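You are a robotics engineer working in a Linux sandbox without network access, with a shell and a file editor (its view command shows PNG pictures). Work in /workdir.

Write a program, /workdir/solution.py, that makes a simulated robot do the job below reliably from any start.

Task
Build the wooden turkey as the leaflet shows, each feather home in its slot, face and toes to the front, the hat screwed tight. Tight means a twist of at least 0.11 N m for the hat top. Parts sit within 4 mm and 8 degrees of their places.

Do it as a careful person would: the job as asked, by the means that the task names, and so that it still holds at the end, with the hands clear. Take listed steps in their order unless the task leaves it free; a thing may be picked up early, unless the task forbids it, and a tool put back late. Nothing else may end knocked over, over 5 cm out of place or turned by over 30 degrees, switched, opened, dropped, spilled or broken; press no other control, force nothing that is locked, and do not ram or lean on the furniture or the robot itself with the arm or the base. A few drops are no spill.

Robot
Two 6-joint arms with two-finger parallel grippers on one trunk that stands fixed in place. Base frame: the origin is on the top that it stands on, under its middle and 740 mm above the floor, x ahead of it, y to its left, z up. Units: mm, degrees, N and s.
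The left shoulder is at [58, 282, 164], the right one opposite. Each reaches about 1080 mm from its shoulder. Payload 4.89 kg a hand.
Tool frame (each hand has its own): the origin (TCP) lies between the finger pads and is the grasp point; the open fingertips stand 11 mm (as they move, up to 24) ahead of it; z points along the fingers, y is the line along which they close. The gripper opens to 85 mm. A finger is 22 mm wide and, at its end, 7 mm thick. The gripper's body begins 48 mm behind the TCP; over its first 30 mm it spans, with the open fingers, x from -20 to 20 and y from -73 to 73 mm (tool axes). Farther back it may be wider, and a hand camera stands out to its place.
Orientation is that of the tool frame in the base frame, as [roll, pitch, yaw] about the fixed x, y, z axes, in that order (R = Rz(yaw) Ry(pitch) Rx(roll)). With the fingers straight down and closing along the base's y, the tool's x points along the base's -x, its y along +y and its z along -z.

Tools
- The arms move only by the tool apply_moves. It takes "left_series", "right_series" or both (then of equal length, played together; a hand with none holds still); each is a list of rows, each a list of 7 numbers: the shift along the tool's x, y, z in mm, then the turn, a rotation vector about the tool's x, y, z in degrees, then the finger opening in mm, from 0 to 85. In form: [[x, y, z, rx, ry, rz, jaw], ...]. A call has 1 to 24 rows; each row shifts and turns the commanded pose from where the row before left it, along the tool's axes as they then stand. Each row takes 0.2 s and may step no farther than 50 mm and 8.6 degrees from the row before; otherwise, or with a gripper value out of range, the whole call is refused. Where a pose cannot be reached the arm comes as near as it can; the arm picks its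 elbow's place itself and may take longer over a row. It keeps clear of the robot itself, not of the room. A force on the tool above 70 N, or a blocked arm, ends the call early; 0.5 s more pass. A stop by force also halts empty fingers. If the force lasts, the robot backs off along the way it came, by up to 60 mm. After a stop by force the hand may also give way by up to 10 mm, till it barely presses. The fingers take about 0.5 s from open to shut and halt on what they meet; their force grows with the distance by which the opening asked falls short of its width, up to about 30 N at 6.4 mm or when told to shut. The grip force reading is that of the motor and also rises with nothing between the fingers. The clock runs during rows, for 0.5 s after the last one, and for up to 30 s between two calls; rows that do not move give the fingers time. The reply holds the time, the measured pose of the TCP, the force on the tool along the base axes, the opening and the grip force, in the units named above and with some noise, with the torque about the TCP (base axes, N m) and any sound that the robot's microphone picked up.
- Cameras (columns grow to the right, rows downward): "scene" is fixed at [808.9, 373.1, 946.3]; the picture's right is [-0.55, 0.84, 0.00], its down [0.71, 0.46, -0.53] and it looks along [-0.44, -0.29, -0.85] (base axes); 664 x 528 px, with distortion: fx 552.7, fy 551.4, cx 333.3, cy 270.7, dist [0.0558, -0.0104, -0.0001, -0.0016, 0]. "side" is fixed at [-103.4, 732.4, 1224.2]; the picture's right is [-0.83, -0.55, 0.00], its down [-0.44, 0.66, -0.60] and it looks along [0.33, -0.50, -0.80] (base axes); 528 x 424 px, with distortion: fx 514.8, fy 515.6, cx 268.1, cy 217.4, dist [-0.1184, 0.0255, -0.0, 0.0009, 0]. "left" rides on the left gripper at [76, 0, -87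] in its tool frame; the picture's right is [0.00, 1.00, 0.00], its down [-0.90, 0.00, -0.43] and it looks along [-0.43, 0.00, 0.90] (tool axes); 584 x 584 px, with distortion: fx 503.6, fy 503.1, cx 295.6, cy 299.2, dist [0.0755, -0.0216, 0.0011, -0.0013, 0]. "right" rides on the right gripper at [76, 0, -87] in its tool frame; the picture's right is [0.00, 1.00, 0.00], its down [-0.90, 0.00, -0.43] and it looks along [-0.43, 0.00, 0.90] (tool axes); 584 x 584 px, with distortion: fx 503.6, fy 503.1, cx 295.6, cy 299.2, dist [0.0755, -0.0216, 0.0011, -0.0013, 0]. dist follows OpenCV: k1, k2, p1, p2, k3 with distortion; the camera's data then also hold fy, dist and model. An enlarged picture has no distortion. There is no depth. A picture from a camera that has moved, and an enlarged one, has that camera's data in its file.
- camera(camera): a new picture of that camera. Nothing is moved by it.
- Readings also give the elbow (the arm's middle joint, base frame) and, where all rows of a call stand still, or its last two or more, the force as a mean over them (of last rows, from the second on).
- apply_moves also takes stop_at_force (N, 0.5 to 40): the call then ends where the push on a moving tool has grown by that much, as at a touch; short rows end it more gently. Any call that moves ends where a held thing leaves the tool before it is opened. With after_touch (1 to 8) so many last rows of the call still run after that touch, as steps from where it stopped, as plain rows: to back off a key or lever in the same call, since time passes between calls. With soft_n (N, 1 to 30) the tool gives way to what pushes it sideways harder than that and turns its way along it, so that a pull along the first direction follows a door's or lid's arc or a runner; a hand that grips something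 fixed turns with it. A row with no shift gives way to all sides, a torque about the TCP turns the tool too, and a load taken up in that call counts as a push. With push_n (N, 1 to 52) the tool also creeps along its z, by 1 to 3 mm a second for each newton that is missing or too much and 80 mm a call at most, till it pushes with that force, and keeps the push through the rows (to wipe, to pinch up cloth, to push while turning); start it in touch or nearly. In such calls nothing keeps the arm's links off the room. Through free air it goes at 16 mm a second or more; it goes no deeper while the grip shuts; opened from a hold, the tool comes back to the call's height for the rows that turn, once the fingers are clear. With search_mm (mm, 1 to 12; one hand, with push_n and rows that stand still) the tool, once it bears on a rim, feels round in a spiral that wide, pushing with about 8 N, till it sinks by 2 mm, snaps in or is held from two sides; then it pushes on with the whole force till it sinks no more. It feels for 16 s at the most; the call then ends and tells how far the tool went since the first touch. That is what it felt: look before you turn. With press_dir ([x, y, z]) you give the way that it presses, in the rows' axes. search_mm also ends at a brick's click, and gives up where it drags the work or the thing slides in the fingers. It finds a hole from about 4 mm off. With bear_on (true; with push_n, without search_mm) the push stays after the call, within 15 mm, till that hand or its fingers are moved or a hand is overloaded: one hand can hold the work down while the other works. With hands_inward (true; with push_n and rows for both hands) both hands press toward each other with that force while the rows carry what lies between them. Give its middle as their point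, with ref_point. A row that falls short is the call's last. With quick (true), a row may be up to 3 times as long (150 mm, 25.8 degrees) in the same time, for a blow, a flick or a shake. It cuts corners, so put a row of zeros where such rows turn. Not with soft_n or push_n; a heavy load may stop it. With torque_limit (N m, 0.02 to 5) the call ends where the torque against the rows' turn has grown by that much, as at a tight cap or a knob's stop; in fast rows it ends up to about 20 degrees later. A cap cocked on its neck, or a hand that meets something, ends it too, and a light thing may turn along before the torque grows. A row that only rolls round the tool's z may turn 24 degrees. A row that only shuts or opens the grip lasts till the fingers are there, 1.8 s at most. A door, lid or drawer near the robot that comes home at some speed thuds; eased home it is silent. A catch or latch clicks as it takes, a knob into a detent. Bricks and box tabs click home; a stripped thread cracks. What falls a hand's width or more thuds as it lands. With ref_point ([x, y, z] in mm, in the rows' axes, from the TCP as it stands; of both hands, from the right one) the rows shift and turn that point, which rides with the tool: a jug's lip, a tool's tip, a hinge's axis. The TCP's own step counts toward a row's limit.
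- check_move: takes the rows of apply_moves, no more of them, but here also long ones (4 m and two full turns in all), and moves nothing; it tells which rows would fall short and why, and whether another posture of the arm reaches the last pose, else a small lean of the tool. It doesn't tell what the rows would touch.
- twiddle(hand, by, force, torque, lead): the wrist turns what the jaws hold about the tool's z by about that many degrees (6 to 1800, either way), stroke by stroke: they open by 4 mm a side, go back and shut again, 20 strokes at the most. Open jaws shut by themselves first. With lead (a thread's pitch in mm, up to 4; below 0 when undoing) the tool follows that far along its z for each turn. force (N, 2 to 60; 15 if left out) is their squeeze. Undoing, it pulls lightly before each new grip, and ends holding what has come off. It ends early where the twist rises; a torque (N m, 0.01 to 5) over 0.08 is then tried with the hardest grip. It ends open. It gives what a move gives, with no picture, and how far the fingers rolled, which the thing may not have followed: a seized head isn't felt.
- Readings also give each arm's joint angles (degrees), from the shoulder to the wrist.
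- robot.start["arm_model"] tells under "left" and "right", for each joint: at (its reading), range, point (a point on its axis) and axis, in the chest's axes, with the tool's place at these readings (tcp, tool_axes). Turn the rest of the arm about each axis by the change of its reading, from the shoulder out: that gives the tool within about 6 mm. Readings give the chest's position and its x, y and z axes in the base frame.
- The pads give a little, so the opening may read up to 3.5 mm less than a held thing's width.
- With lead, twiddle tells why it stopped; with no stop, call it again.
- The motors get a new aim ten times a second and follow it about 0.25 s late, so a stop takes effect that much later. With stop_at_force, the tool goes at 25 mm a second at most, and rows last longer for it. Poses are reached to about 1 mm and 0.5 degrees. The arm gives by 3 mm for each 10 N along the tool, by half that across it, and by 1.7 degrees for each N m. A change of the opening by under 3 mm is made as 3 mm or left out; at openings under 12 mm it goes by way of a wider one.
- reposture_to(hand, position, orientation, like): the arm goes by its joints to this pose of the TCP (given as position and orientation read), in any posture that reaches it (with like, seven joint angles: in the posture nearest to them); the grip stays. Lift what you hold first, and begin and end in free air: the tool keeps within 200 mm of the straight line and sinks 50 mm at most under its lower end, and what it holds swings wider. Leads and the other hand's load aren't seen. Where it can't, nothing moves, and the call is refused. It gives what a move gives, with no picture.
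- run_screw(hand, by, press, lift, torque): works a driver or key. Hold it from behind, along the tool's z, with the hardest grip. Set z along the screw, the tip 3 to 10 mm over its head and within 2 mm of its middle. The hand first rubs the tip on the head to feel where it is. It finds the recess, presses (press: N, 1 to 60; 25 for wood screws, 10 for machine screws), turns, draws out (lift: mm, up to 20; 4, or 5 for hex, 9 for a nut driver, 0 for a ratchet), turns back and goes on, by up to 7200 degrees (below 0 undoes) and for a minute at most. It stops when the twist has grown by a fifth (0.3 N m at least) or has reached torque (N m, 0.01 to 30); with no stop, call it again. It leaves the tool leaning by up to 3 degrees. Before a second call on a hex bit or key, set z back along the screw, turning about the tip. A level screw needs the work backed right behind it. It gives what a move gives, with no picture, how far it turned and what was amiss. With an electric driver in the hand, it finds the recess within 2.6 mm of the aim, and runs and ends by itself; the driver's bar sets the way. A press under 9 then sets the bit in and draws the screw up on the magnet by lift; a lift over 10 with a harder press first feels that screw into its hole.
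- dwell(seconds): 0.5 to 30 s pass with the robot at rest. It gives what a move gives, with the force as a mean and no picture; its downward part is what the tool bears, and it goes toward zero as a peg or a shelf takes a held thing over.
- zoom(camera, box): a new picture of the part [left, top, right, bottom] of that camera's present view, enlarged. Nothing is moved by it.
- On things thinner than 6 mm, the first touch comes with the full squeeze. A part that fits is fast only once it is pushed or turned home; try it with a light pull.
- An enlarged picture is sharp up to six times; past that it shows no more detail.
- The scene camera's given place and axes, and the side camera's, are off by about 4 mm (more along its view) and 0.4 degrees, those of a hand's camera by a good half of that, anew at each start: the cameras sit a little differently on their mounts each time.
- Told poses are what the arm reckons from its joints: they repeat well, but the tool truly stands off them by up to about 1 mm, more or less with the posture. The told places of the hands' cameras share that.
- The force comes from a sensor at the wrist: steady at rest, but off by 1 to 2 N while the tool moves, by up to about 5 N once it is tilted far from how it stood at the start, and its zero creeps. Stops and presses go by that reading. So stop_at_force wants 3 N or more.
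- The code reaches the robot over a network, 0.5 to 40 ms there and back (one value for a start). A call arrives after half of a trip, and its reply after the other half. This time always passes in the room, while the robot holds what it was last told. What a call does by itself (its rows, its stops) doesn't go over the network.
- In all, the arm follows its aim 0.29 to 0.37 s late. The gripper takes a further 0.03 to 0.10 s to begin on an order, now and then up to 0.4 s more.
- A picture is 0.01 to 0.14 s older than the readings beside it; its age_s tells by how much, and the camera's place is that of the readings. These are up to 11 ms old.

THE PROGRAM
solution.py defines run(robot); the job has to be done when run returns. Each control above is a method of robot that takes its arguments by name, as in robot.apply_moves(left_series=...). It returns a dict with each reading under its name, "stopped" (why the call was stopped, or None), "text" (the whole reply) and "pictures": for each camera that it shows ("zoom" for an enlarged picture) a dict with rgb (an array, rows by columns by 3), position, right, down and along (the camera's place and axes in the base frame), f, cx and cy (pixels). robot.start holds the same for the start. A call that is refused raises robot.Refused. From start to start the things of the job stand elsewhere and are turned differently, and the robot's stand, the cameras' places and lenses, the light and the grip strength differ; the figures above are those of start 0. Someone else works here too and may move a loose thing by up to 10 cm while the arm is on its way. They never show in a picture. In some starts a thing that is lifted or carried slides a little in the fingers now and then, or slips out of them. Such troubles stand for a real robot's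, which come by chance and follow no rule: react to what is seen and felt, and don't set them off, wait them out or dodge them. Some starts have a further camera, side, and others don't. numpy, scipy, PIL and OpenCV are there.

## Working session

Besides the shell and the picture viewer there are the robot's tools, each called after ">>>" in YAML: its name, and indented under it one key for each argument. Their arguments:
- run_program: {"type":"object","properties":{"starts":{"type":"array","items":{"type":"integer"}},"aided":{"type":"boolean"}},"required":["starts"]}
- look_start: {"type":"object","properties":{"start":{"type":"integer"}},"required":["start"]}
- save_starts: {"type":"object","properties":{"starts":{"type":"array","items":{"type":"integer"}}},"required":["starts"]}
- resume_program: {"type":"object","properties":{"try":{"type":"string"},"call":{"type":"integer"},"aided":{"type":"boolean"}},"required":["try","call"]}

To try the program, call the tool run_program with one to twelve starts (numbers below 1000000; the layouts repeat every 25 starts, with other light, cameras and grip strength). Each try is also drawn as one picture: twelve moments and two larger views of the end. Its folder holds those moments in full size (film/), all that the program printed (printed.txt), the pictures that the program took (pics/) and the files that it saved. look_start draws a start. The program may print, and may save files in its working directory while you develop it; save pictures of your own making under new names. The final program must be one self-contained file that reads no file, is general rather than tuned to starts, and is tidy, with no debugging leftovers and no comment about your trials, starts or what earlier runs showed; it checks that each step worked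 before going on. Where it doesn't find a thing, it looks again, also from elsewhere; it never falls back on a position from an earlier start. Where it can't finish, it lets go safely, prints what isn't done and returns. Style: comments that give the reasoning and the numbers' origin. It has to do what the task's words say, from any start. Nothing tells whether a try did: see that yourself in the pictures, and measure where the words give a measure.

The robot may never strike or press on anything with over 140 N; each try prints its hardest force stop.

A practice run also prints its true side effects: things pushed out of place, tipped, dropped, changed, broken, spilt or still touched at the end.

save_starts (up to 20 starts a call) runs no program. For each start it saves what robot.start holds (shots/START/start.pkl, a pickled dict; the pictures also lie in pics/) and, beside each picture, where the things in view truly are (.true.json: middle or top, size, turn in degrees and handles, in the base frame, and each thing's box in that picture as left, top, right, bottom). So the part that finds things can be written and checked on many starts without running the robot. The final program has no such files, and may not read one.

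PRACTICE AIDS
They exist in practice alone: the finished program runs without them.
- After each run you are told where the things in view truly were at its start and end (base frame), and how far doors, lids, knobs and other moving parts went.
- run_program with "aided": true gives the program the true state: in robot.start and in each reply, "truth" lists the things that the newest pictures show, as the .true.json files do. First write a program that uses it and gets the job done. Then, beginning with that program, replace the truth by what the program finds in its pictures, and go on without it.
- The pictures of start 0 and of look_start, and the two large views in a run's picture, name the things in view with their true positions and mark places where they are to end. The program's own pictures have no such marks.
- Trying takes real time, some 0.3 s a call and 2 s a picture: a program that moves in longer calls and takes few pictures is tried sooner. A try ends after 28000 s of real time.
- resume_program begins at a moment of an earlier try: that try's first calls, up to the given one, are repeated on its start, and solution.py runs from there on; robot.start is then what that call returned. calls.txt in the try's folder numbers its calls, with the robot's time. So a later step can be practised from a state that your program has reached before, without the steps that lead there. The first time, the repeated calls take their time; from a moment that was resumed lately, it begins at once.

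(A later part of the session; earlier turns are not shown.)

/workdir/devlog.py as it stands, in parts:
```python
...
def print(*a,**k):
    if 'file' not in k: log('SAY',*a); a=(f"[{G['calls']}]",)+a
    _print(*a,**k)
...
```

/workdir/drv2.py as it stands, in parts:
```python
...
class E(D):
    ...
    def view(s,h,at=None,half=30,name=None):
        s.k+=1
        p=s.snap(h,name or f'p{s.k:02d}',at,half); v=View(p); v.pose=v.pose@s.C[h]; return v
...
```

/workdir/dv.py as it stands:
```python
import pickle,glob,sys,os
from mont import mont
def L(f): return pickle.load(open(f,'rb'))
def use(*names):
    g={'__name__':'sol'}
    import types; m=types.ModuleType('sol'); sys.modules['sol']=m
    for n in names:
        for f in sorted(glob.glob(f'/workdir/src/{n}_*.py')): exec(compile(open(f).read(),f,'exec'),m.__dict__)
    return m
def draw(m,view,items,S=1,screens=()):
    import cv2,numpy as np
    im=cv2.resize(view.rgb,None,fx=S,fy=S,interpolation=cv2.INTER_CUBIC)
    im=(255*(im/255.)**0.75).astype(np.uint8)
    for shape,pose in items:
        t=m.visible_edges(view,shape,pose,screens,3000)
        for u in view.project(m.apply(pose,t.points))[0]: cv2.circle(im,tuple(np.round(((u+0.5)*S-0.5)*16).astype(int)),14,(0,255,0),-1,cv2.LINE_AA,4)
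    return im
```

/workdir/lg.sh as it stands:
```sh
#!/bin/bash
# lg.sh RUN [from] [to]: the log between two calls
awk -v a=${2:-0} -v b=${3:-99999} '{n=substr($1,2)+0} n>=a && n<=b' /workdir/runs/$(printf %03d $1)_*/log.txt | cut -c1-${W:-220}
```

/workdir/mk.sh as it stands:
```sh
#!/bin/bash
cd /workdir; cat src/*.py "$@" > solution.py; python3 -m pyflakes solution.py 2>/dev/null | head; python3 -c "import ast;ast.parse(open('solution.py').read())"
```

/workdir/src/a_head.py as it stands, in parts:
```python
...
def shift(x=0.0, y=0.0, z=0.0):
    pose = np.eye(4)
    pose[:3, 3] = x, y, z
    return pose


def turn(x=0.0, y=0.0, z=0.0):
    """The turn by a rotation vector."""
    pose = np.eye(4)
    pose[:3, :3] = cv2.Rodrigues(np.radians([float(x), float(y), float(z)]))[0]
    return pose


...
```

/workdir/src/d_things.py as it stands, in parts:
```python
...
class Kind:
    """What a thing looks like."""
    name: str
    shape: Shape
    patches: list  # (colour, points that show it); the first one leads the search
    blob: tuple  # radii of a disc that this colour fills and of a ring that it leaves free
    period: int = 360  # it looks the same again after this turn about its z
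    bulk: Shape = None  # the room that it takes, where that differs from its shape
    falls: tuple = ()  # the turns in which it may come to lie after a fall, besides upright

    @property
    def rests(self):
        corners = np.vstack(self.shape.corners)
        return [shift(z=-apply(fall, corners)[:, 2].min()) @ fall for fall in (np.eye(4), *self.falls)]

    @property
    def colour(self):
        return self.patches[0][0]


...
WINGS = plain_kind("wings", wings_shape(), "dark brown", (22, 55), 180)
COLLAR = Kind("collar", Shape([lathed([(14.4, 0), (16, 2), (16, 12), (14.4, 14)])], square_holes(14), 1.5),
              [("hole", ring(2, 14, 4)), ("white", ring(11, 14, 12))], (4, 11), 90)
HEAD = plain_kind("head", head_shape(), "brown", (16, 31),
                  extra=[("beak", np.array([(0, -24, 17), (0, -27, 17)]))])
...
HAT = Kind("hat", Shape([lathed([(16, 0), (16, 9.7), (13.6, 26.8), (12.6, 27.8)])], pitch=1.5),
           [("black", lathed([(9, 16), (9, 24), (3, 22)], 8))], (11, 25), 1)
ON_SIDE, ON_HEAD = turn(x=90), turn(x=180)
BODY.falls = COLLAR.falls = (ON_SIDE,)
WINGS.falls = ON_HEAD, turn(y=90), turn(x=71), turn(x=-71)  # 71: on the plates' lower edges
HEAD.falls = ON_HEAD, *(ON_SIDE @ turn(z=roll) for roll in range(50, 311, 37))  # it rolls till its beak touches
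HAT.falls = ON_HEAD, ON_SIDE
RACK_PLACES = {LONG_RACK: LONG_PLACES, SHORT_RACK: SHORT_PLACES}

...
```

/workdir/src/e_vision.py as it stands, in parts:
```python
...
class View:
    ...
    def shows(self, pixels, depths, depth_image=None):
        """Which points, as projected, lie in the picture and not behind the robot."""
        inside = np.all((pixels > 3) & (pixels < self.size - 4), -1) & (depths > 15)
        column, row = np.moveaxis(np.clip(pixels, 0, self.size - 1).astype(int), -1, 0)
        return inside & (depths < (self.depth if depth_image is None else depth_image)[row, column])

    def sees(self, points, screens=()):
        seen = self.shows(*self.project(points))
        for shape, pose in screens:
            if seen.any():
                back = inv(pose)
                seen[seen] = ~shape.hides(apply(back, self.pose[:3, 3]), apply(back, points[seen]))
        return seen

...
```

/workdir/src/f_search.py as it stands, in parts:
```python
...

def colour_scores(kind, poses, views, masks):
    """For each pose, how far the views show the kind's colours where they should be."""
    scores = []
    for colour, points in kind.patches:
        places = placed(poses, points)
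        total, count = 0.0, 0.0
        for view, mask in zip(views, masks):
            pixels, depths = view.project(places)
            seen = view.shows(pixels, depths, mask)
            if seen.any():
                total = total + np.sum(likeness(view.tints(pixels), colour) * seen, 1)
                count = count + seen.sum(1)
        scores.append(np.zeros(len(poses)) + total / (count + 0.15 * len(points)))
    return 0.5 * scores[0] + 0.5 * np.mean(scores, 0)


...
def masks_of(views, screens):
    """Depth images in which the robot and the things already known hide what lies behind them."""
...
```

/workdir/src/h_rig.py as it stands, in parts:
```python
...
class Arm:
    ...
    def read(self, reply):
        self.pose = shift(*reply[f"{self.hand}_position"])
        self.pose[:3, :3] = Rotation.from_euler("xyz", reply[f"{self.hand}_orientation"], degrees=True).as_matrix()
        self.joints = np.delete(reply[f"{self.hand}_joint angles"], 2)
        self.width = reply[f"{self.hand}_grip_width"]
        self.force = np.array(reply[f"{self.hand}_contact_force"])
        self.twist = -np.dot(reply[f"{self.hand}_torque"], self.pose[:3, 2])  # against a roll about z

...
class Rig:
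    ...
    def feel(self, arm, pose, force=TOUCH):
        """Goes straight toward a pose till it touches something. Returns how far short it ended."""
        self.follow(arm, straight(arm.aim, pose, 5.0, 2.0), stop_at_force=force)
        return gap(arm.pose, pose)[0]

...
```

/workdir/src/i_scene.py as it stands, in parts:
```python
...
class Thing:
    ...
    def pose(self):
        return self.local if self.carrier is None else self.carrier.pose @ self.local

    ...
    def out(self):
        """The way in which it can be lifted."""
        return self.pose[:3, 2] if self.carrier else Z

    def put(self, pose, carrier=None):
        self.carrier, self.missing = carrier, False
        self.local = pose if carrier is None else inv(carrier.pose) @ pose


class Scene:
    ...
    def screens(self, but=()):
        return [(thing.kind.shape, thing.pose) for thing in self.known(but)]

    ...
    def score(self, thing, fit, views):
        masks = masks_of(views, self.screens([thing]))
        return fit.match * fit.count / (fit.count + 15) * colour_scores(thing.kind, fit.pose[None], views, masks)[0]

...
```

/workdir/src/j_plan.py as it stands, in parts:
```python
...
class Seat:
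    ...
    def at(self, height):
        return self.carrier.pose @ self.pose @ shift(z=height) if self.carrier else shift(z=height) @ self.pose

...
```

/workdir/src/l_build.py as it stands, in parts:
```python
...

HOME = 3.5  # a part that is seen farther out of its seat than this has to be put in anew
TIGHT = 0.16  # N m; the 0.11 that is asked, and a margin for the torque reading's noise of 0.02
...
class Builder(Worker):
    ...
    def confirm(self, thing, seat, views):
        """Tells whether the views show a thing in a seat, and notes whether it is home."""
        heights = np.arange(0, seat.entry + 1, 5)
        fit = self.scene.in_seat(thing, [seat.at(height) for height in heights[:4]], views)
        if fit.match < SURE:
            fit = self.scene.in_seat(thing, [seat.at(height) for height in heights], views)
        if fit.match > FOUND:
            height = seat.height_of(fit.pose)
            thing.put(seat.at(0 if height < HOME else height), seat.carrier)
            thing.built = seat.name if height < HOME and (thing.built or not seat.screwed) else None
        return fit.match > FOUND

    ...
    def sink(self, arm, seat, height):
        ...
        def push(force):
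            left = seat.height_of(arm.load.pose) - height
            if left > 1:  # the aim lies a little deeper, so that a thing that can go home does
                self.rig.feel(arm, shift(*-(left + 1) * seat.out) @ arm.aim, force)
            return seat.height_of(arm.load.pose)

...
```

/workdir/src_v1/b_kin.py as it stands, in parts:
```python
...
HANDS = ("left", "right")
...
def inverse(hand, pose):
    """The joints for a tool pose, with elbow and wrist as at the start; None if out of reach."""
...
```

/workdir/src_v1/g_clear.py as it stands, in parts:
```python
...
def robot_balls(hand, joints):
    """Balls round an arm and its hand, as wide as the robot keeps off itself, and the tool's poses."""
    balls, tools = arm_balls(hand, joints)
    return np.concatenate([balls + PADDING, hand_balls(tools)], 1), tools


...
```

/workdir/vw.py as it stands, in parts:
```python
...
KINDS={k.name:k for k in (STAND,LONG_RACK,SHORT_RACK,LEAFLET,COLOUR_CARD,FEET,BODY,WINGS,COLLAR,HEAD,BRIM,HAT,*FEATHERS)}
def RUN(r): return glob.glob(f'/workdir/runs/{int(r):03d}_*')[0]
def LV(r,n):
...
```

```bash
cd /workdir && cat > ed.py <<'E'
def sub(f,a,b,n=1):
    import glob
    f=glob.glob('/workdir/src/'+f+'*.py')[0] if not f.endswith('.py') else '/workdir/'+f
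    s=open(f).read(); assert s.count(a)>=1,(f,a); assert n==0 or s.count(a)==1,('many',f,a); open(f,'w').write(s.replace(a,b))
E
python3 - <<'E'
from ed import sub
sub('f_','''def colour_scores(kind, poses, views, masks):
    """For each pose, how far the views show the kind's colours where they should be."""''','''def colour_scores(kind, poses, views, masks, screens=()):
    """For each pose, how far the views show the kind's colours where they should be."""''')
sub('f_','''            seen = view.shows(pixels, depths, mask)
            if seen.any():''','''            seen = view.sees(places, screens) if screens else view.shows(pixels, depths, mask)
            if seen.any():''')
sub('i_','''        masks = masks_of(views, self.screens([thing]))
        return fit.match * fit.count / (fit.count + 15) * colour_scores(thing.kind, fit.pose[None], views, masks)[0]''',
'''        colours = colour_scores(thing.kind, fit.pose[None], views, [None] * len(views), self.screens([thing]))[0]
        return fit.match * fit.count / (fit.count + 15) * colours''')
sub('d_t','''    falls: tuple = ()  # the turns in which it may come to lie after a fall, besides upright
''','''    falls: tuple = (np.eye(4),)  # the turns in which it may come to lie on the table
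''')
sub('d_t','for fall in (np.eye(4), *self.falls)]','for fall in self.falls]')
sub('d_t','''BODY.falls = COLLAR.falls = (ON_SIDE,)
WINGS.falls = ON_HEAD, turn(y=90), turn(x=71), turn(x=-71)  # 71: on the plates' lower edges
HEAD.falls = ON_HEAD, *(ON_SIDE @ turn(z=roll) for roll in range(50, 311, 37))  # it rolls till its beak touches
HAT.falls = ON_HEAD, ON_SIDE
''','''BODY.falls += (ON_SIDE,)
COLLAR.falls += (ON_SIDE,)
WINGS.falls += ON_HEAD, turn(y=90), turn(x=71)  # 71: on the plates' lower edges
HEAD.falls += ON_HEAD, *(ON_SIDE @ turn(z=roll) for roll in range(50, 311, 37))  # it rolls till its beak touches
HAT.falls += ON_HEAD, ON_SIDE
''')
sub('l_','''HOME = 3.5  # a part that is seen farther out of its seat than this has to be put in anew''','''HOME = 3.0  # a part that is felt to stop farther out of its seat than this has not gone in
SEEN_HOME = 5.0  # the same for the eye, which tells heights less well from above''')
sub('l_','''            thing.put(seat.at(0 if height < HOME else height), seat.carrier)
            thing.built = seat.name if height < HOME and''','''            thing.put(seat.at(0 if height < SEEN_HOME else height), seat.carrier)
            thing.built = seat.name if height < SEEN_HOME and''')
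sub('l_','''            if left > 1:  # the aim lies a little deeper, so that a thing that can go home does
                self.rig.feel(arm, shift(*-(left + 1) * seat.out) @ arm.aim, force)''','''            if left > 1:  # a thing that can be taken all the way is pushed till it bears
                self.rig.feel(arm, shift(*-(left + (0 if height else 2)) * seat.out) @ arm.aim, force)''')
E
./mk.sh devlog.py; python3 vw.py 19 28 36 39 45 130 133
```

```text
(no output)
```

View /workdir/v/a.png

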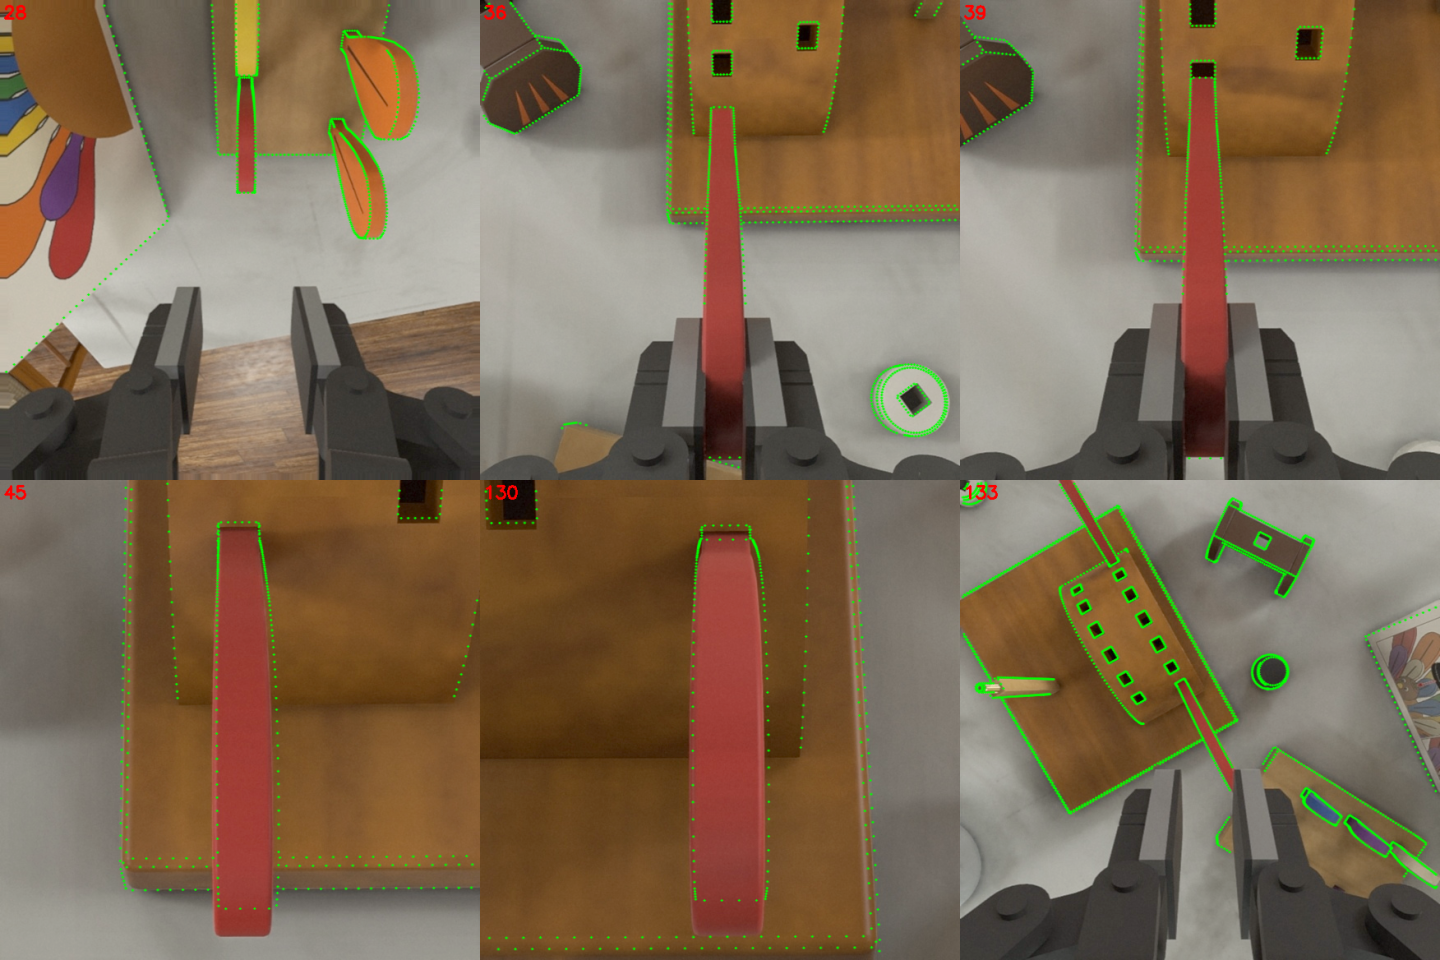

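>>> run_program:
  starts: [0]

```text
start 0: the program ran to its end; ended at 1329 s after 846 calls; force stops 0; side effects: none; picture: runs/020_start0/film.png
truly, at the start (base frame, mm): turkey stand middle [245.0, 82.0, 81.0], turned -91.0 degrees; red feather middle [308.0, 331.0, 75.0], turned -107.0 degrees; orange feather middle [356.0, 492.0, 75.0], turned -107.0 degrees; yellow feather middle [393.0, 393.0, 75.0], turned -107.0 degrees; green feather middle [324.0, 385.0, 75.0], turned -107.0 degrees; yellow feather middle [377.0, 340.0, 75.0], turned -107.0 degrees; orange feather middle [340.0, 439.0, 75.0], turned -107.0 degrees; red feather middle [410.0, 447.0, 75.0], turned -107.0 degrees; purple feather middle [377.0, -163.0, 51.0], turned -62.0 degrees; cream feather middle [309.0, -172.0, 51.0], turned -62.0 degrees; blue feather middle [354.0, -121.0, 51.0], turned -62.0 degrees; blue feather middle [286.0, -130.0, 51.0], turned -62.0 degrees; cream feather middle [399.0, -206.0, 51.0], turned -62.0 degrees; purple feather middle [331.0, -214.0, 51.0], turned -62.0 degrees; orange feet middle [152.0, 276.0, 5.0], turned -6.0 degrees; turkey body middle [36.0, -280.0, 28.0], turned -138.0 degrees
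truly, at the end (base frame, mm): turkey stand middle [244.0, 82.0, 81.0], turned -92.0 degrees; red feather middle [306.0, -15.0, 87.0], turned 88.0 degrees; orange feather middle [307.0, 11.0, 113.0], turned 88.0 degrees; yellow feather middle [308.0, 43.0, 129.0], turned 88.0 degrees; green feather middle [307.0, 80.0, 136.0], turned -92.0 degrees; yellow feather middle [309.0, 117.0, 129.0], turned -92.0 degrees; orange feather middle [309.0, 149.0, 113.0], turned -92.0 degrees; red feather middle [310.0, 174.0, 87.0], turned -92.0 degrees; purple feather middle [273.0, 148.0, 86.0], turned 88.0 degrees; cream feather middle [273.0, 124.0, 102.0], turned -92.0 degrees; blue feather middle [271.0, 66.0, 111.0], turned -92.0 degrees; blue feather middle [272.0, 96.0, 111.0], turned -92.0 degrees; cream feather middle [270.0, 38.0, 102.0], turned -92.0 degrees; purple feather middle [270.0, 15.0, 84.0], turned -92.0 degrees; orange feet middle [188.0, 83.0, 25.0], turned -92.0 degrees; turkey body middle [201.0, 83.0, 58.0], turned -2.0 degrees
[86] Trying again: the right arm did not get through: it fell short.
[166] Trying again: the long green feather did not go in.
[176] Trying again: the long green feather did not go in.
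[187] Trying again: the long green feather did not go in.
[197] Trying again: the long green feather did not go in.
[207] Trying again: the long green feather did not go in.
[217] Trying again: the long green feather did not go in.
[227] Trying again: the long green feather did not go in.
[237] Trying again: the long green feather did not go in.
[247] Trying again: the long green feather did not go in.
[261] Trying again: the right arm did not get through: it fell short.
[262] Trying again: the right arm did not get through: it fell short.
[530] Trying again: there is no way yet to mount the collar.
[567] Trying again: the left arm did not get through: it fell short.
[601] Trying again: the left arm did not get through: it fell short.
[634] Trying again: the left arm finds no free way.
[667] Trying again: the right arm did not get through: it fell short.
[683] Trying again: the right arm did not get through: it fell short.
[723] Trying again: the right arm finds no free way.
[764] Trying again: there is no way yet to mount the collar.
[799] Trying again: the left arm did not get through: it fell short.
[800] Trying again: the left arm did not get through: it fell short.
[801] Trying again: the left arm did not get through: it fell short.
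[836] Trying again: the right arm did not get through: it fell short.
[844] Trying again: the right arm did not get through: it fell short.
[846] Not done: collar, head, brim, hat.
```

```bash
cd /workdir && ./lg.sh 20 80 90 | grep -v follow; echo; ./lg.sh 20 150 180 | grep -v follow; echo;  ./lg.sh 20 245 285| grep -v follow; echo; ./lg.sh 20 480 570 | grep -v "follow\|in hand\|jaw"; ./lg.sh 20 | grep "fall\|short:" | cut -c1-200 | head
```

```text
[81 116s]   feel short 2.5 F [ 1.1  1.2 -0.4]
[81 116s]   sink long orange feather in slot 2 to 0: 0.9
[82 117s]   jaw 14 -> 14.1 twist before 0.02
[85 118s]   in seat long orange feather 0.69 n193 [-0.1 -0.5  3.  -0.2 -0.9 -0. ]
[85 118s] PICK long orange feather left (357,492,7;-107) for long orange feather in slot 6 grip cost 0.0 w 8 open 28 cpu 25
[86 121s]   ! apply_moves right hand out of reach, approached as far as the arm can: row 5 (row 5: the arm would meet the other arm; short by 11.0 mm and 2.0 degrees)
[86 121s] SAY Trying again: the right arm did not get through: it fell short.
[86 121s] PICK long orange feather left (357,492,7;-107) for long orange feather in slot 6 grip cost 0.0 w 8 open 28 cpu 25
[86 121s]   way left None 2.4s
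[89 133s]   in seat long orange feather 0.48 n73 [-0.1  0.5 -7.4  0.3 -1.6 -0.4]

[152 214s]   feel short 1.1 F [-1.4 -0.2  0.8]
[153 215s]   jaw 0 -> 8.0 twist before 0.02
[158 224s]   in hand 0.74 n214 [ 3.2  0.2 -4.3 -0.  -1.4  0.1]
[161 226s]   in hand 0.78 n142 [-0.6 -0.3 -0.3  0.   1.7 -0.2]
[163 228s]   feel short 21.3 F [ 0.6  0.6 -0.1]
[164 245s]   ! apply_moves the right tool went since the first touch: [-3.0, -0.2, -1.4]
[165 246s]   feel short 19.8 F [ 1.4  0.2 -0.1]
[166 247s]   feel short 19.7 F [0.7 0.4 0.5]
[166 247s]   sink long green feather in slot 4 to 0: 17.7
[166 247s] SAY Trying again: the long green feather did not go in.
[170 250s]   in hand 0.77 n214 [ 0.7  0.3 -1.1  0.1 -1.5  0.3]
[173 252s]   in hand 0.77 n143 [-0.4  0.   0.4  0.1  0.8 -0. ]
[175 254s]   feel short 19.0 F [1.1 0.3 0.2]
[176 255s]   feel short 19.0 F [ 1.1  0.6 -0.1]
[176 255s]   sink long green feather in slot 4 to 0: 16.9
[176 255s] SAY Trying again: the long green feather did not go in.

[246 317s]   feel short 15.7 F [-1.8 -0.6  1.1]
[247 318s]   feel short 15.6 F [-1.8 -0.3  1.4]
[247 318s]   sink None to 0: 13.6
[247 318s] SAY Trying again: the long green feather did not go in.
[251 321s]   in hand 0.88 n217 [-0.3 -0.2 -0.3  0.   0.1  0. ]
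[254 322s]   in hand 0.85 n220 [ 0.2 -0.1  0.3  0.  -0.5 -0.2]
[256 325s]   feel short 0.3 F [-1.2  0.   0.2]
[256 325s]   sink None to 0: -2.3
[257 326s]   jaw 14 -> 14.1 twist before 0.01
[260 328s]   in seat long green feather 0.45 n205 [ 0.3 -0.4 -5.9 -0.  -1.2  0.2]
[260 328s] PICK long green feather left (340,439,7;-107) for long green feather in slot 4 grip cost 0.3 w 8 open 28 cpu 38
[261 330s]   ! apply_moves right hand out of reach, approached as far as the arm can: row 8 (row 8: the arm would meet the other arm; short by 21.0 mm and 1.0 degrees)
[261 330s] SAY Trying again: the right arm did not get through: it fell short.
[261 330s] PICK long green feather left (340,439,7;-107) for long green feather in slot 4 grip cost 0.3 w 8 open 28 cpu 38
[262 331s]   ! apply_moves right hand out of reach, approached as far as the arm can: row 1 (row 1: the arm would meet the other arm; short by 40.0 mm and 2.0 degrees)
[262 331s] SAY Trying again: the right arm did not get through: it fell short.
[262 331s] PICK long green feather left (340,439,7;-107) for long green feather in slot 4 grip cost 0.0 w 8 open 28 cpu 38
[262 331s]   way left None 2.8s
[265 343s]   in seat long green feather 0.56 n75 [-0.2  0.6 -6.1  0.3 -2.  -0.4]
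[268 347s]   feel short 0.8 F [-0.4 -0.5 -0.2]
[269 348s]   jaw 0 -> 8.0 twist before 0.02
[273 354s]   in hand 0.82 n146 [ 1.4  0.1  0.4 -0.  -0.5  0.4]
[276 355s]   in hand 0.71 n147 [ 0.6 -0.1 -0.3  0.  -0.3 -0.4]
[278 359s]   feel short 2.8 F [-0.9  0.1  0.7]
[278 359s]   sink long green feather in slot 4 to 0: 0.3
[279 360s]   jaw 14 -> 14.1 twist before 0.02
[282 361s]   in seat long green feather 0.68 n152 [-0.  -0.2  1.7 -0.5 -0.  -0.1]
[282 361s] PICK short purple feather left (377,-164,7;118) for short purple feather in slot 1 grip cost 3.0 w 28.0 open 40 cpu 44
[284 366s]   in seat short purple feather 0.37 n75 [-0.3 -1.1  0.3 -1.2  0.1  0.8]

[481 632s]   feel short 50.5 F [-0.4  0.2 -0.3]
[482 646s]   ! apply_moves the right tool went since the first touch: [-2.1, -0.5, -1.0] | stopped in row 2 (right hand): it sank and bears again, or is held from two sides
[483 648s]   feel short 4.5 F [-0.8 -0.2  0.9]
[484 649s]   feel short 4.5 F [-0.8 -0.1  0.6]
[484 649s]   sink collar to 0: 2.5
[487 652s]  search stand 0.23 (246,81,-2;-91) views 1
[488 652s]   in seat collar 0.13 n228 [-1.6 -0.2  3.4 -0.6  0.1  0.6]
[488 652s]   in seat collar 0.13 n228 [-1.6 -0.2  3.4 -0.6  0.1  0.6]
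[488 652s] LOOK FOR collar
[491 656s]  search stand 0.09 (252,71,0;-36) views 1
[491 656s]   in seat collar 0.16 n223 [-0.5 -0.7  8.4 -0.8  0.6  0.1]
[491 656s]   in seat collar 0.16 n223 [-0.5 -0.7  8.4 -0.8  0.6  0.1]
[491 656s]  search collar 0.07 (292,-28,16;-51 up0.00) views 2
[494 660s]  search collar 0.10 (370,-36,16;161 up0.00) views 4
[497 666s]  search collar 0.13 (297,323,16;-88 up0.00) views 6
[500 672s]  search collar 0.07 (284,-34,15;79 up0.00) views 8
[521 704s]  search collar 0.15 (85,-474,16;36 up-0.00) views 10
[524 711s]  search collar 0.26 (90,-469,16;48 up-0.00) views 12
[527 717s]  search collar 0.16 (18,-460,16;-40 up0.00) views 14
[530 724s]  search collar 0.16 (8,-454,16;72 up0.00) views 16
[530 724s]   looked: missing True (202,82,94;-2)
[530 724s] SAY Trying again: there is no way yet to mount the collar.
[530 724s] LOOK FOR collar
[533 733s]  search stand 0.23 (245,82,-0;-91) views 1
[533 733s]   in seat collar 0.17 n221 [-0.1 -0.5  5.4 -0.6  0.3  0. ]
[533 733s]   in seat collar 0.17 n221 [-0.1 -0.5  5.4 -0.6  0.3  0. ]
[533 733s]  search collar 0.13 (294,326,16;-72 up0.00) views 2
[536 738s]  search collar 0.05 (350,275,16;-145 up-0.00) views 4
[540 747s]  search collar 0.08 (372,301,16;-20 up-0.00) views 6
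[544 758s]  search collar 0.08 (330,285,17;165 up0.00) views 8
[565 795s]  search collar 0.14 (96,-371,0;-11) views 10
[566 803s]   ! apply_moves left hand out of reach, approached as far as the arm can: row 24 (row 24: the arm would meet the other arm; short by 17.0 mm and 5.0 degrees)
[567 804s]   ! apply_moves left hand out of reach, approached as far as the arm can: row 1 (row 1: the arm would meet the other arm; short by 26.0 mm and 8.0 degrees)
[567 804s] SAY Trying again: the left arm did not get through: it fell short.
[567 804s] LOOK FOR collar
[570 808s]  search stand 0.08 (244,79,-0;-97) views 1
[570 808s]   in seat collar 0.17 n223 [-0.2 -0.3  6.1 -0.5  0.1  0.5]
[570 808s]   in seat collar 0.17 n223 [-0.2 -0.3  6.1 -0.5  0.1  0.5]
[570 808s]  search collar 0.06 (266,326,16;96 up-0.00) views 2
```

```bash
cd /workdir && ./lg.sh 20 | grep "out of reach" | cut -c1-190; cat > t20.py <<'E'
from vw import *
names=['sh']*5+['upper']*11+['elbow']*5+['fore']*11+['w1']*5+['w2']*5+['w3']*5+['hand']*7
for n in sys.argv[2:]:
    s=L(f'{RUN(sys.argv[1])}/state{int(n):04d}.pkl')
    q={h:inverse(h,s['arms'][h]['aim']) for h in HANDS}
    if any(v is None for v in q.values()): print(n,'no ik'); continue
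    a,b=(robot_balls(h,q[h])[0][0] for h in HANDS)
    D=np.linalg.norm(a[:,None,:3]-b[None,:,:3],axis=2)-a[:,None,3]-b[None,:,3]
    seen=set();out=[]
    for k in np.argsort(D.ravel())[:200]:
        i,j=np.unravel_index(k,D.shape)
        if (names[i],names[j]) not in seen: seen.add((names[i],names[j])); out.append(f'{names[i]}{i}-{names[j]}{j}:{D[i,j]:.0f}')
    print(n,q['left'].round(),q['right'].round(),out[:4])
E
python3 t20.py 20 86 261 262 567 601 667 683 799 800 836 844
```

```text
[86 121s]   ! apply_moves right hand out of reach, approached as far as the arm can: row 5 (row 5: the arm would meet the other arm; short by 11.0 mm and 2.0 degrees)
[261 330s]   ! apply_moves right hand out of reach, approached as far as the arm can: row 8 (row 8: the arm would meet the other arm; short by 21.0 mm and 1.0 degrees)
[262 331s]   ! apply_moves right hand out of reach, approached as far as the arm can: row 1 (row 1: the arm would meet the other arm; short by 40.0 mm and 2.0 degrees)
[566 803s]   ! apply_moves left hand out of reach, approached as far as the arm can: row 24 (row 24: the arm would meet the other arm; short by 17.0 mm and 5.0 degrees)
[567 804s]   ! apply_moves left hand out of reach, approached as far as the arm can: row 1 (row 1: the arm would meet the other arm; short by 26.0 mm and 8.0 degrees)
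[601 862s]   ! apply_moves left hand out of reach, approached as far as the arm can: row 8 (row 8: the arm would meet the other arm; short by 15.0 mm and 3.0 degrees)
[667 976s]   ! apply_moves right hand out of reach, approached as far as the arm can: row 15 (row 15: the arm would meet the other arm; short by 4.0 mm and 1.0 degrees)
[682 1010s]   ! apply_moves right hand out of reach, approached as far as the arm can: row 15 (row 15: the arm would meet the other arm; short by 42.0 mm and 5.0 degrees)
[683 1012s]   ! apply_moves right hand out of reach, approached as far as the arm can: row 3 (row 3: the arm would meet the other arm; short by 28.0 mm and 3.0 degrees)
[799 1237s]   ! apply_moves left hand out of reach, approached as far as the arm can: row 3 (row 3: the arm would meet the other arm; short by 24.0 mm and 2.0 degrees)
[800 1238s]   ! apply_moves left hand out of reach, approached as far as the arm can: row 1 (row 1: the arm would meet the other arm; short by 11.0 mm and 3.0 degrees)
[801 1239s]   ! apply_moves left hand out of reach, approached as far as the arm can: row 1 (row 1: the arm would meet the other arm; short by 21.0 mm and 7.0 degrees)
[836 1305s]   ! apply_moves right hand out of reach, approached as far as the arm can: row 16 (row 16: the arm would meet the other arm; short by 10.0 mm and 1.0 degrees)
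[844 1322s]   ! apply_moves right hand out of reach, approached as far as the arm can: row 16 (row 16: the arm would meet the other arm; short by 12.0 mm and 8.0 degrees)
86 [50. -5. 55. 90. 90.  0.] [ 57.  22.  52.  79.  96. -15.] ['hand50-fore30:6', 'hand50-w133:20', 'hand53-w237:22', 'fore30-w342:66']
261 [51. -5. 55. 90. 91.  0.] [ 56.  23.  50. 102.  89.  -5.] ['hand50-fore29:5', 'hand50-w133:20', 'hand53-w237:31', 'w132-w342:36']
262 [51. -5. 55. 90. 91.  0.] [ 56.  23.  50. 102.  89.  -5.] ['hand50-fore29:4', 'hand50-w133:20', 'hand53-w237:30', 'w132-w342:35']
567 [73.  6. 55. 93. 86. 41.] [ -2.  12.  53.  23. 107.  12.] ['hand52-elbow16:-12', 'hand52-upper15:10', 'w346-elbow16:93', 'w346-upper15:113']
601 [ 62.  12.  68.  61. 101.  12.] [  6.  20.  42.  16. 105.  21.] ['w343-elbow16:-18', 'w241-elbow16:-18', 'w241-upper15:7', 'w343-upper15:7']
667 [  7.  20.  41.  15. 105.  24.] [ 57.  23.  55.  78.  85. -47.] ['elbow16-w345:-17', 'elbow16-hand47:-15', 'upper14-hand47:-4', 'upper15-w345:-2']
683 [75. -5. 55. 90. 90.  0.] [60. 17. 39. 83. 90. 37.] ['w132-w343:2', 'w132-w241:3', 'hand48-w237:9', 'fore31-w241:17']
799 [ 68.  28.  31.  83.  59. 110.] [ -4.  16.  47.  20. 107.  10.] ['hand49-elbow18:-32', 'hand49-upper15:-13', 'w346-elbow16:12', 'w346-upper15:23']
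800 [ 67.  25.  33.  82.  59. 104.] [ -4.  16.  47.  20. 107.  10.] ['hand51-elbow18:-27', 'hand49-upper15:-10', 'w346-elbow16:23', 'w346-upper15:36']
836 [  5.   0.  64.  28. 107.  17.] [ 69.  16.  67.  89.  88. -15.] ['upper11-hand48:-9', 'elbow16-w344:-5', 'elbow16-w241:3', 'upper13-w346:10']Traceback (most recent call last):
  File "/workdir/t20.py", line 4, in <module>
    s=L(f'{RUN(sys.argv[1])}/state{int(n):04d}.pkl')
  File "/workdir/dv.py", line 3, in L
    def L(f): return pickle.load(open(f,'rb'))
                                 ~~~~^^^^^^^^
FileNotFoundError: [Errno 2] No such file or directory: '/workdir/runs/020_start0/state0844.pkl'
```

```bash
cd /workdir && ./lg.sh 20 280 492 | grep "follow stand" | awk '{printf "%s%s/%s/%s ",$1,$6,$7,$8}' | tr -d '['; echo; ./lg.sh 20 280 485 | grep "PICK\|sink\|in seat\|!" | awk '{$2="";print}' | cut -c1-130 | grep -v "in seat.*n[0-9][0-9] "; python3 vw.py 20 487 488 490 523 524 390
```

```text
2810.66/n312/s0.48 2920.53/n292/s0.34 2950.58/n291/s0.35 3020.52/n285/s0.35 3130.60/n332/s0.44 3160.64/n333/s0.48 3230.58/n322/s0.42 3340.55/n273/s0.38 3370.57/n320/s0.40 3440.49/n278/s0.33 3550.64/n307/s0.47 3580.64/n313/s0.48 3640.64/n309/s0.47 3740.67/n322/s0.49 3770.65/n320/s0.48 3830.65/n323/s0.49 3930.66/n317/s0.48 3960.70/n322/s0.50 4020.68/n314/s0.50 4130.64/n302/s0.34 4160.68/n256/s0.35 4220.63/n297/s0.33 4340.73/n283/s0.34 4370.75/n304/s0.35 4430.74/n292/s0.30 4530.66/n222/s0.33 4560.66/n199/s0.33 4620.69/n299/s0.37 4750.57/n271/s0.29 4780.58/n282/s0.31 4870.62/n290/s0.33 4910.54/n266/s0.28 
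[282  in seat long green feather 0.68 n152 [-0. -0.2 1.7 -0.5 -0. -0.1]
[282  PICK short purple feather left (377,-164,7;118) for short purple feather in slot 1 grip cost 3.0 w 28.0 open 40 cpu 44
[299  sink short purple feather in slot 1 to 0: 2.5
[303  in seat short purple feather 0.24 n152 [-0.1 -1.7 3.1 -2.8 -2.1 -0.2]
[303  in seat short purple feather 0.24 n152 [-0.1 -1.7 3.1 -2.8 -2.1 -0.2]
[303  PICK short purple feather right (332,-214,7;118) for short purple feather in slot 6 grip cost 0.5 w 8 open 28 cpu 46
[320  sink short purple feather in slot 6 to 0: 1.4
[324  in seat short purple feather 0.57 n114 [ 0. 0.2 2.6 -0.2 0.1 0.3]
[324  PICK short cream feather right (309,-173,7;118) for short cream feather in slot 2 grip cost 0.5 w 8 open 28 cpu 48
[341  sink short cream feather in slot 2 to 0: 1.5
[345  in seat short cream feather 0.38 n105 [ 0.3 -0.1 1.8 -0.5 2.3 -0.4]
[345  PICK short cream feather left (399,-207,7;118) for short cream feather in slot 5 grip cost 0.5 w 8 open 28 cpu 49
[361  sink short cream feather in slot 5 to 0: 0.2
[365  in seat short cream feather 0.68 n112 [ 0.1 0.2 1.6 -0.2 -0.2 0.3]
[365  PICK short blue feather left (287,-130,7;118) for short blue feather in slot 3 grip cost 0.5 w 8 open 28 cpu 51
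[380  sink short blue feather in slot 3 to 0: -0.6
[384  in seat short blue feather 0.59 n103 [0.8 0.6 2.2 0.6 2.6 0.3]
[384  PICK short blue feather left (355,-121,7;118) for short blue feather in slot 4 grip cost 0.5 w 8 open 28 cpu 52
[399  sink short blue feather in slot 4 to 0: -0.1
[403  in seat short blue feather 0.62 n111 [-0.5 0.2 2.4 -0.6 0.6 0.6]
[403  PICK feet right (153,289,0;-6) for feet grip cost 0.0 w 56.5 open 76 cpu 54
[419  sink feet to 75: 74.3
[423  in seat feet 0.55 n474 [ 0.6 -0.3 0.4 -0.1 0.9 -0.5]
[423  PICK body left (37,-281,0;43) for body grip cost 0.3 w 58 open 78 cpu 57
[440  sink body to 44: 44.8
[444  in seat body 0.64 n247 [ 0.9 0.7 0.9 0.1 -0.2 -1.1]
[444  PICK wings left (425,93,0;124) for wings grip cost 0.0 w 28 open 48 cpu 61
[459  sink wings to 8: 7.6
[463  in seat wings 0.39 n466 [ 1. 0.8 -2. 0.6 -0.8 0.3]
[463  PICK collar right (227,280,0;28) for collar grip cost 0.0 w 32 open 52 cpu 65
[482  ! apply_moves the right tool went since the first touch: [-2.1, -0.5, -1.0] | stopped in row 2 (right hand): it sank and bea
[484  sink collar to 0: 2.5Traceback (most recent call last):
  File "/workdir/vw.py", line 16, in <module>
    r=sys.argv[1]; ims=[overlay(LV(r,n.rstrip('-')),1,not n.endswith('-')) for n in sys.argv[2:]]
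                                ~~^^^^^^^^^^^^^^^^^
  File "/workdir/vw.py", line 7, in LV
    d=L(f'{RUN(r)}/view{int(n):04d}.pkl'); P=d['pose']
  File "/workdir/dv.py", line 3, in L
    def L(f): return pickle.load(open(f,'rb'))
                                 ~~~~^^^^^^^^
FileNotFoundError: [Errno 2] No such file or directory: '/workdir/runs/020_start0/view0390.pkl'
```

View /workdir/v/a.png

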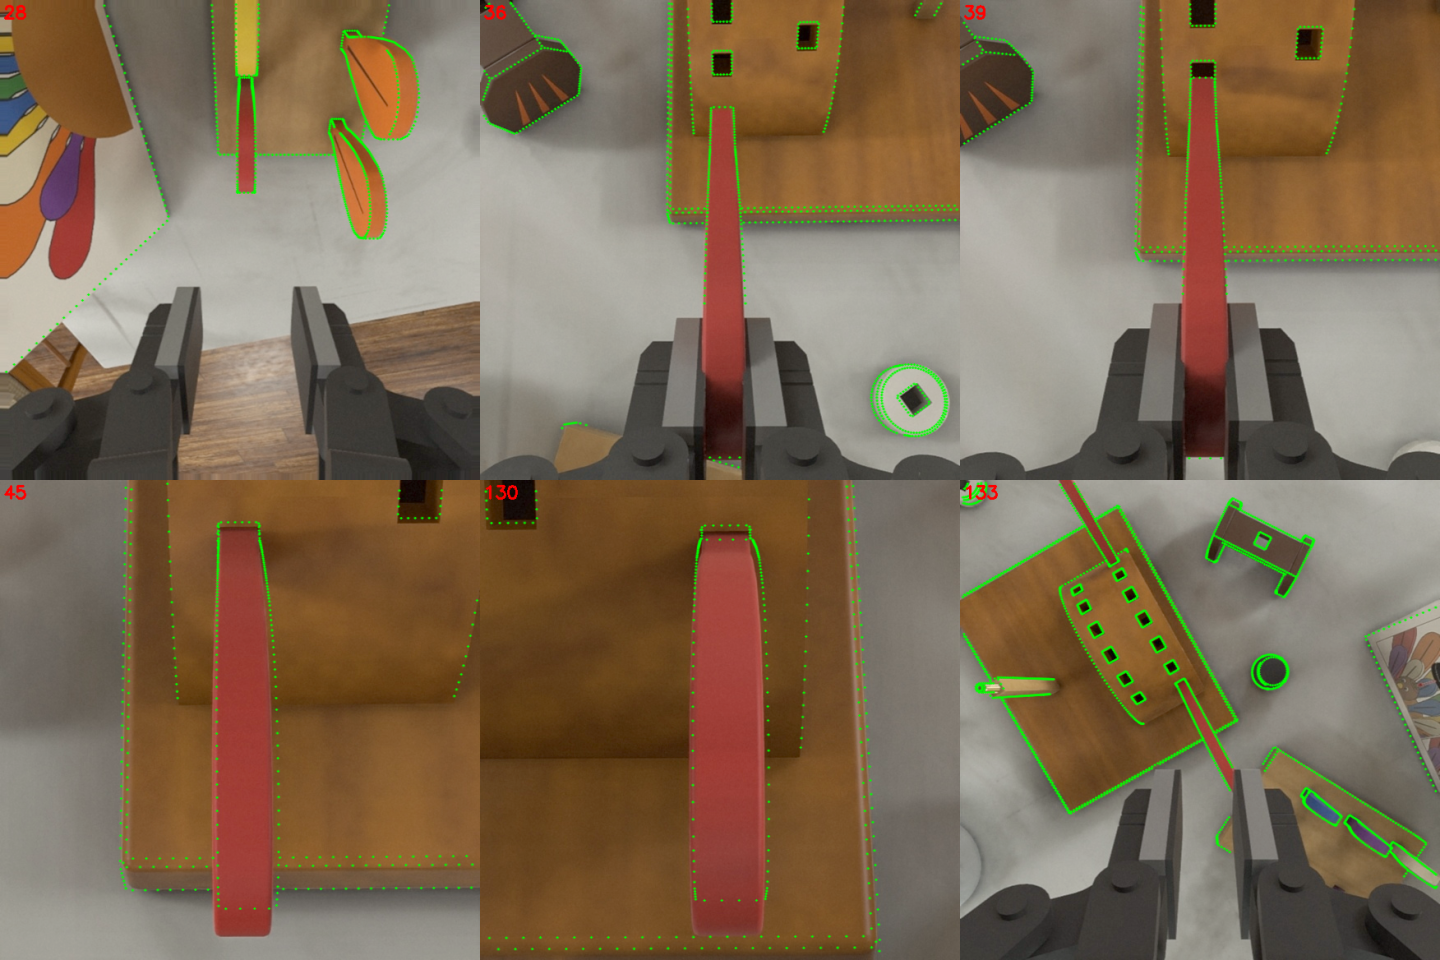

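```bash
cd /workdir && python3 vw.py 20 487 488 490 523 295 303
```

```text
(no output)
```

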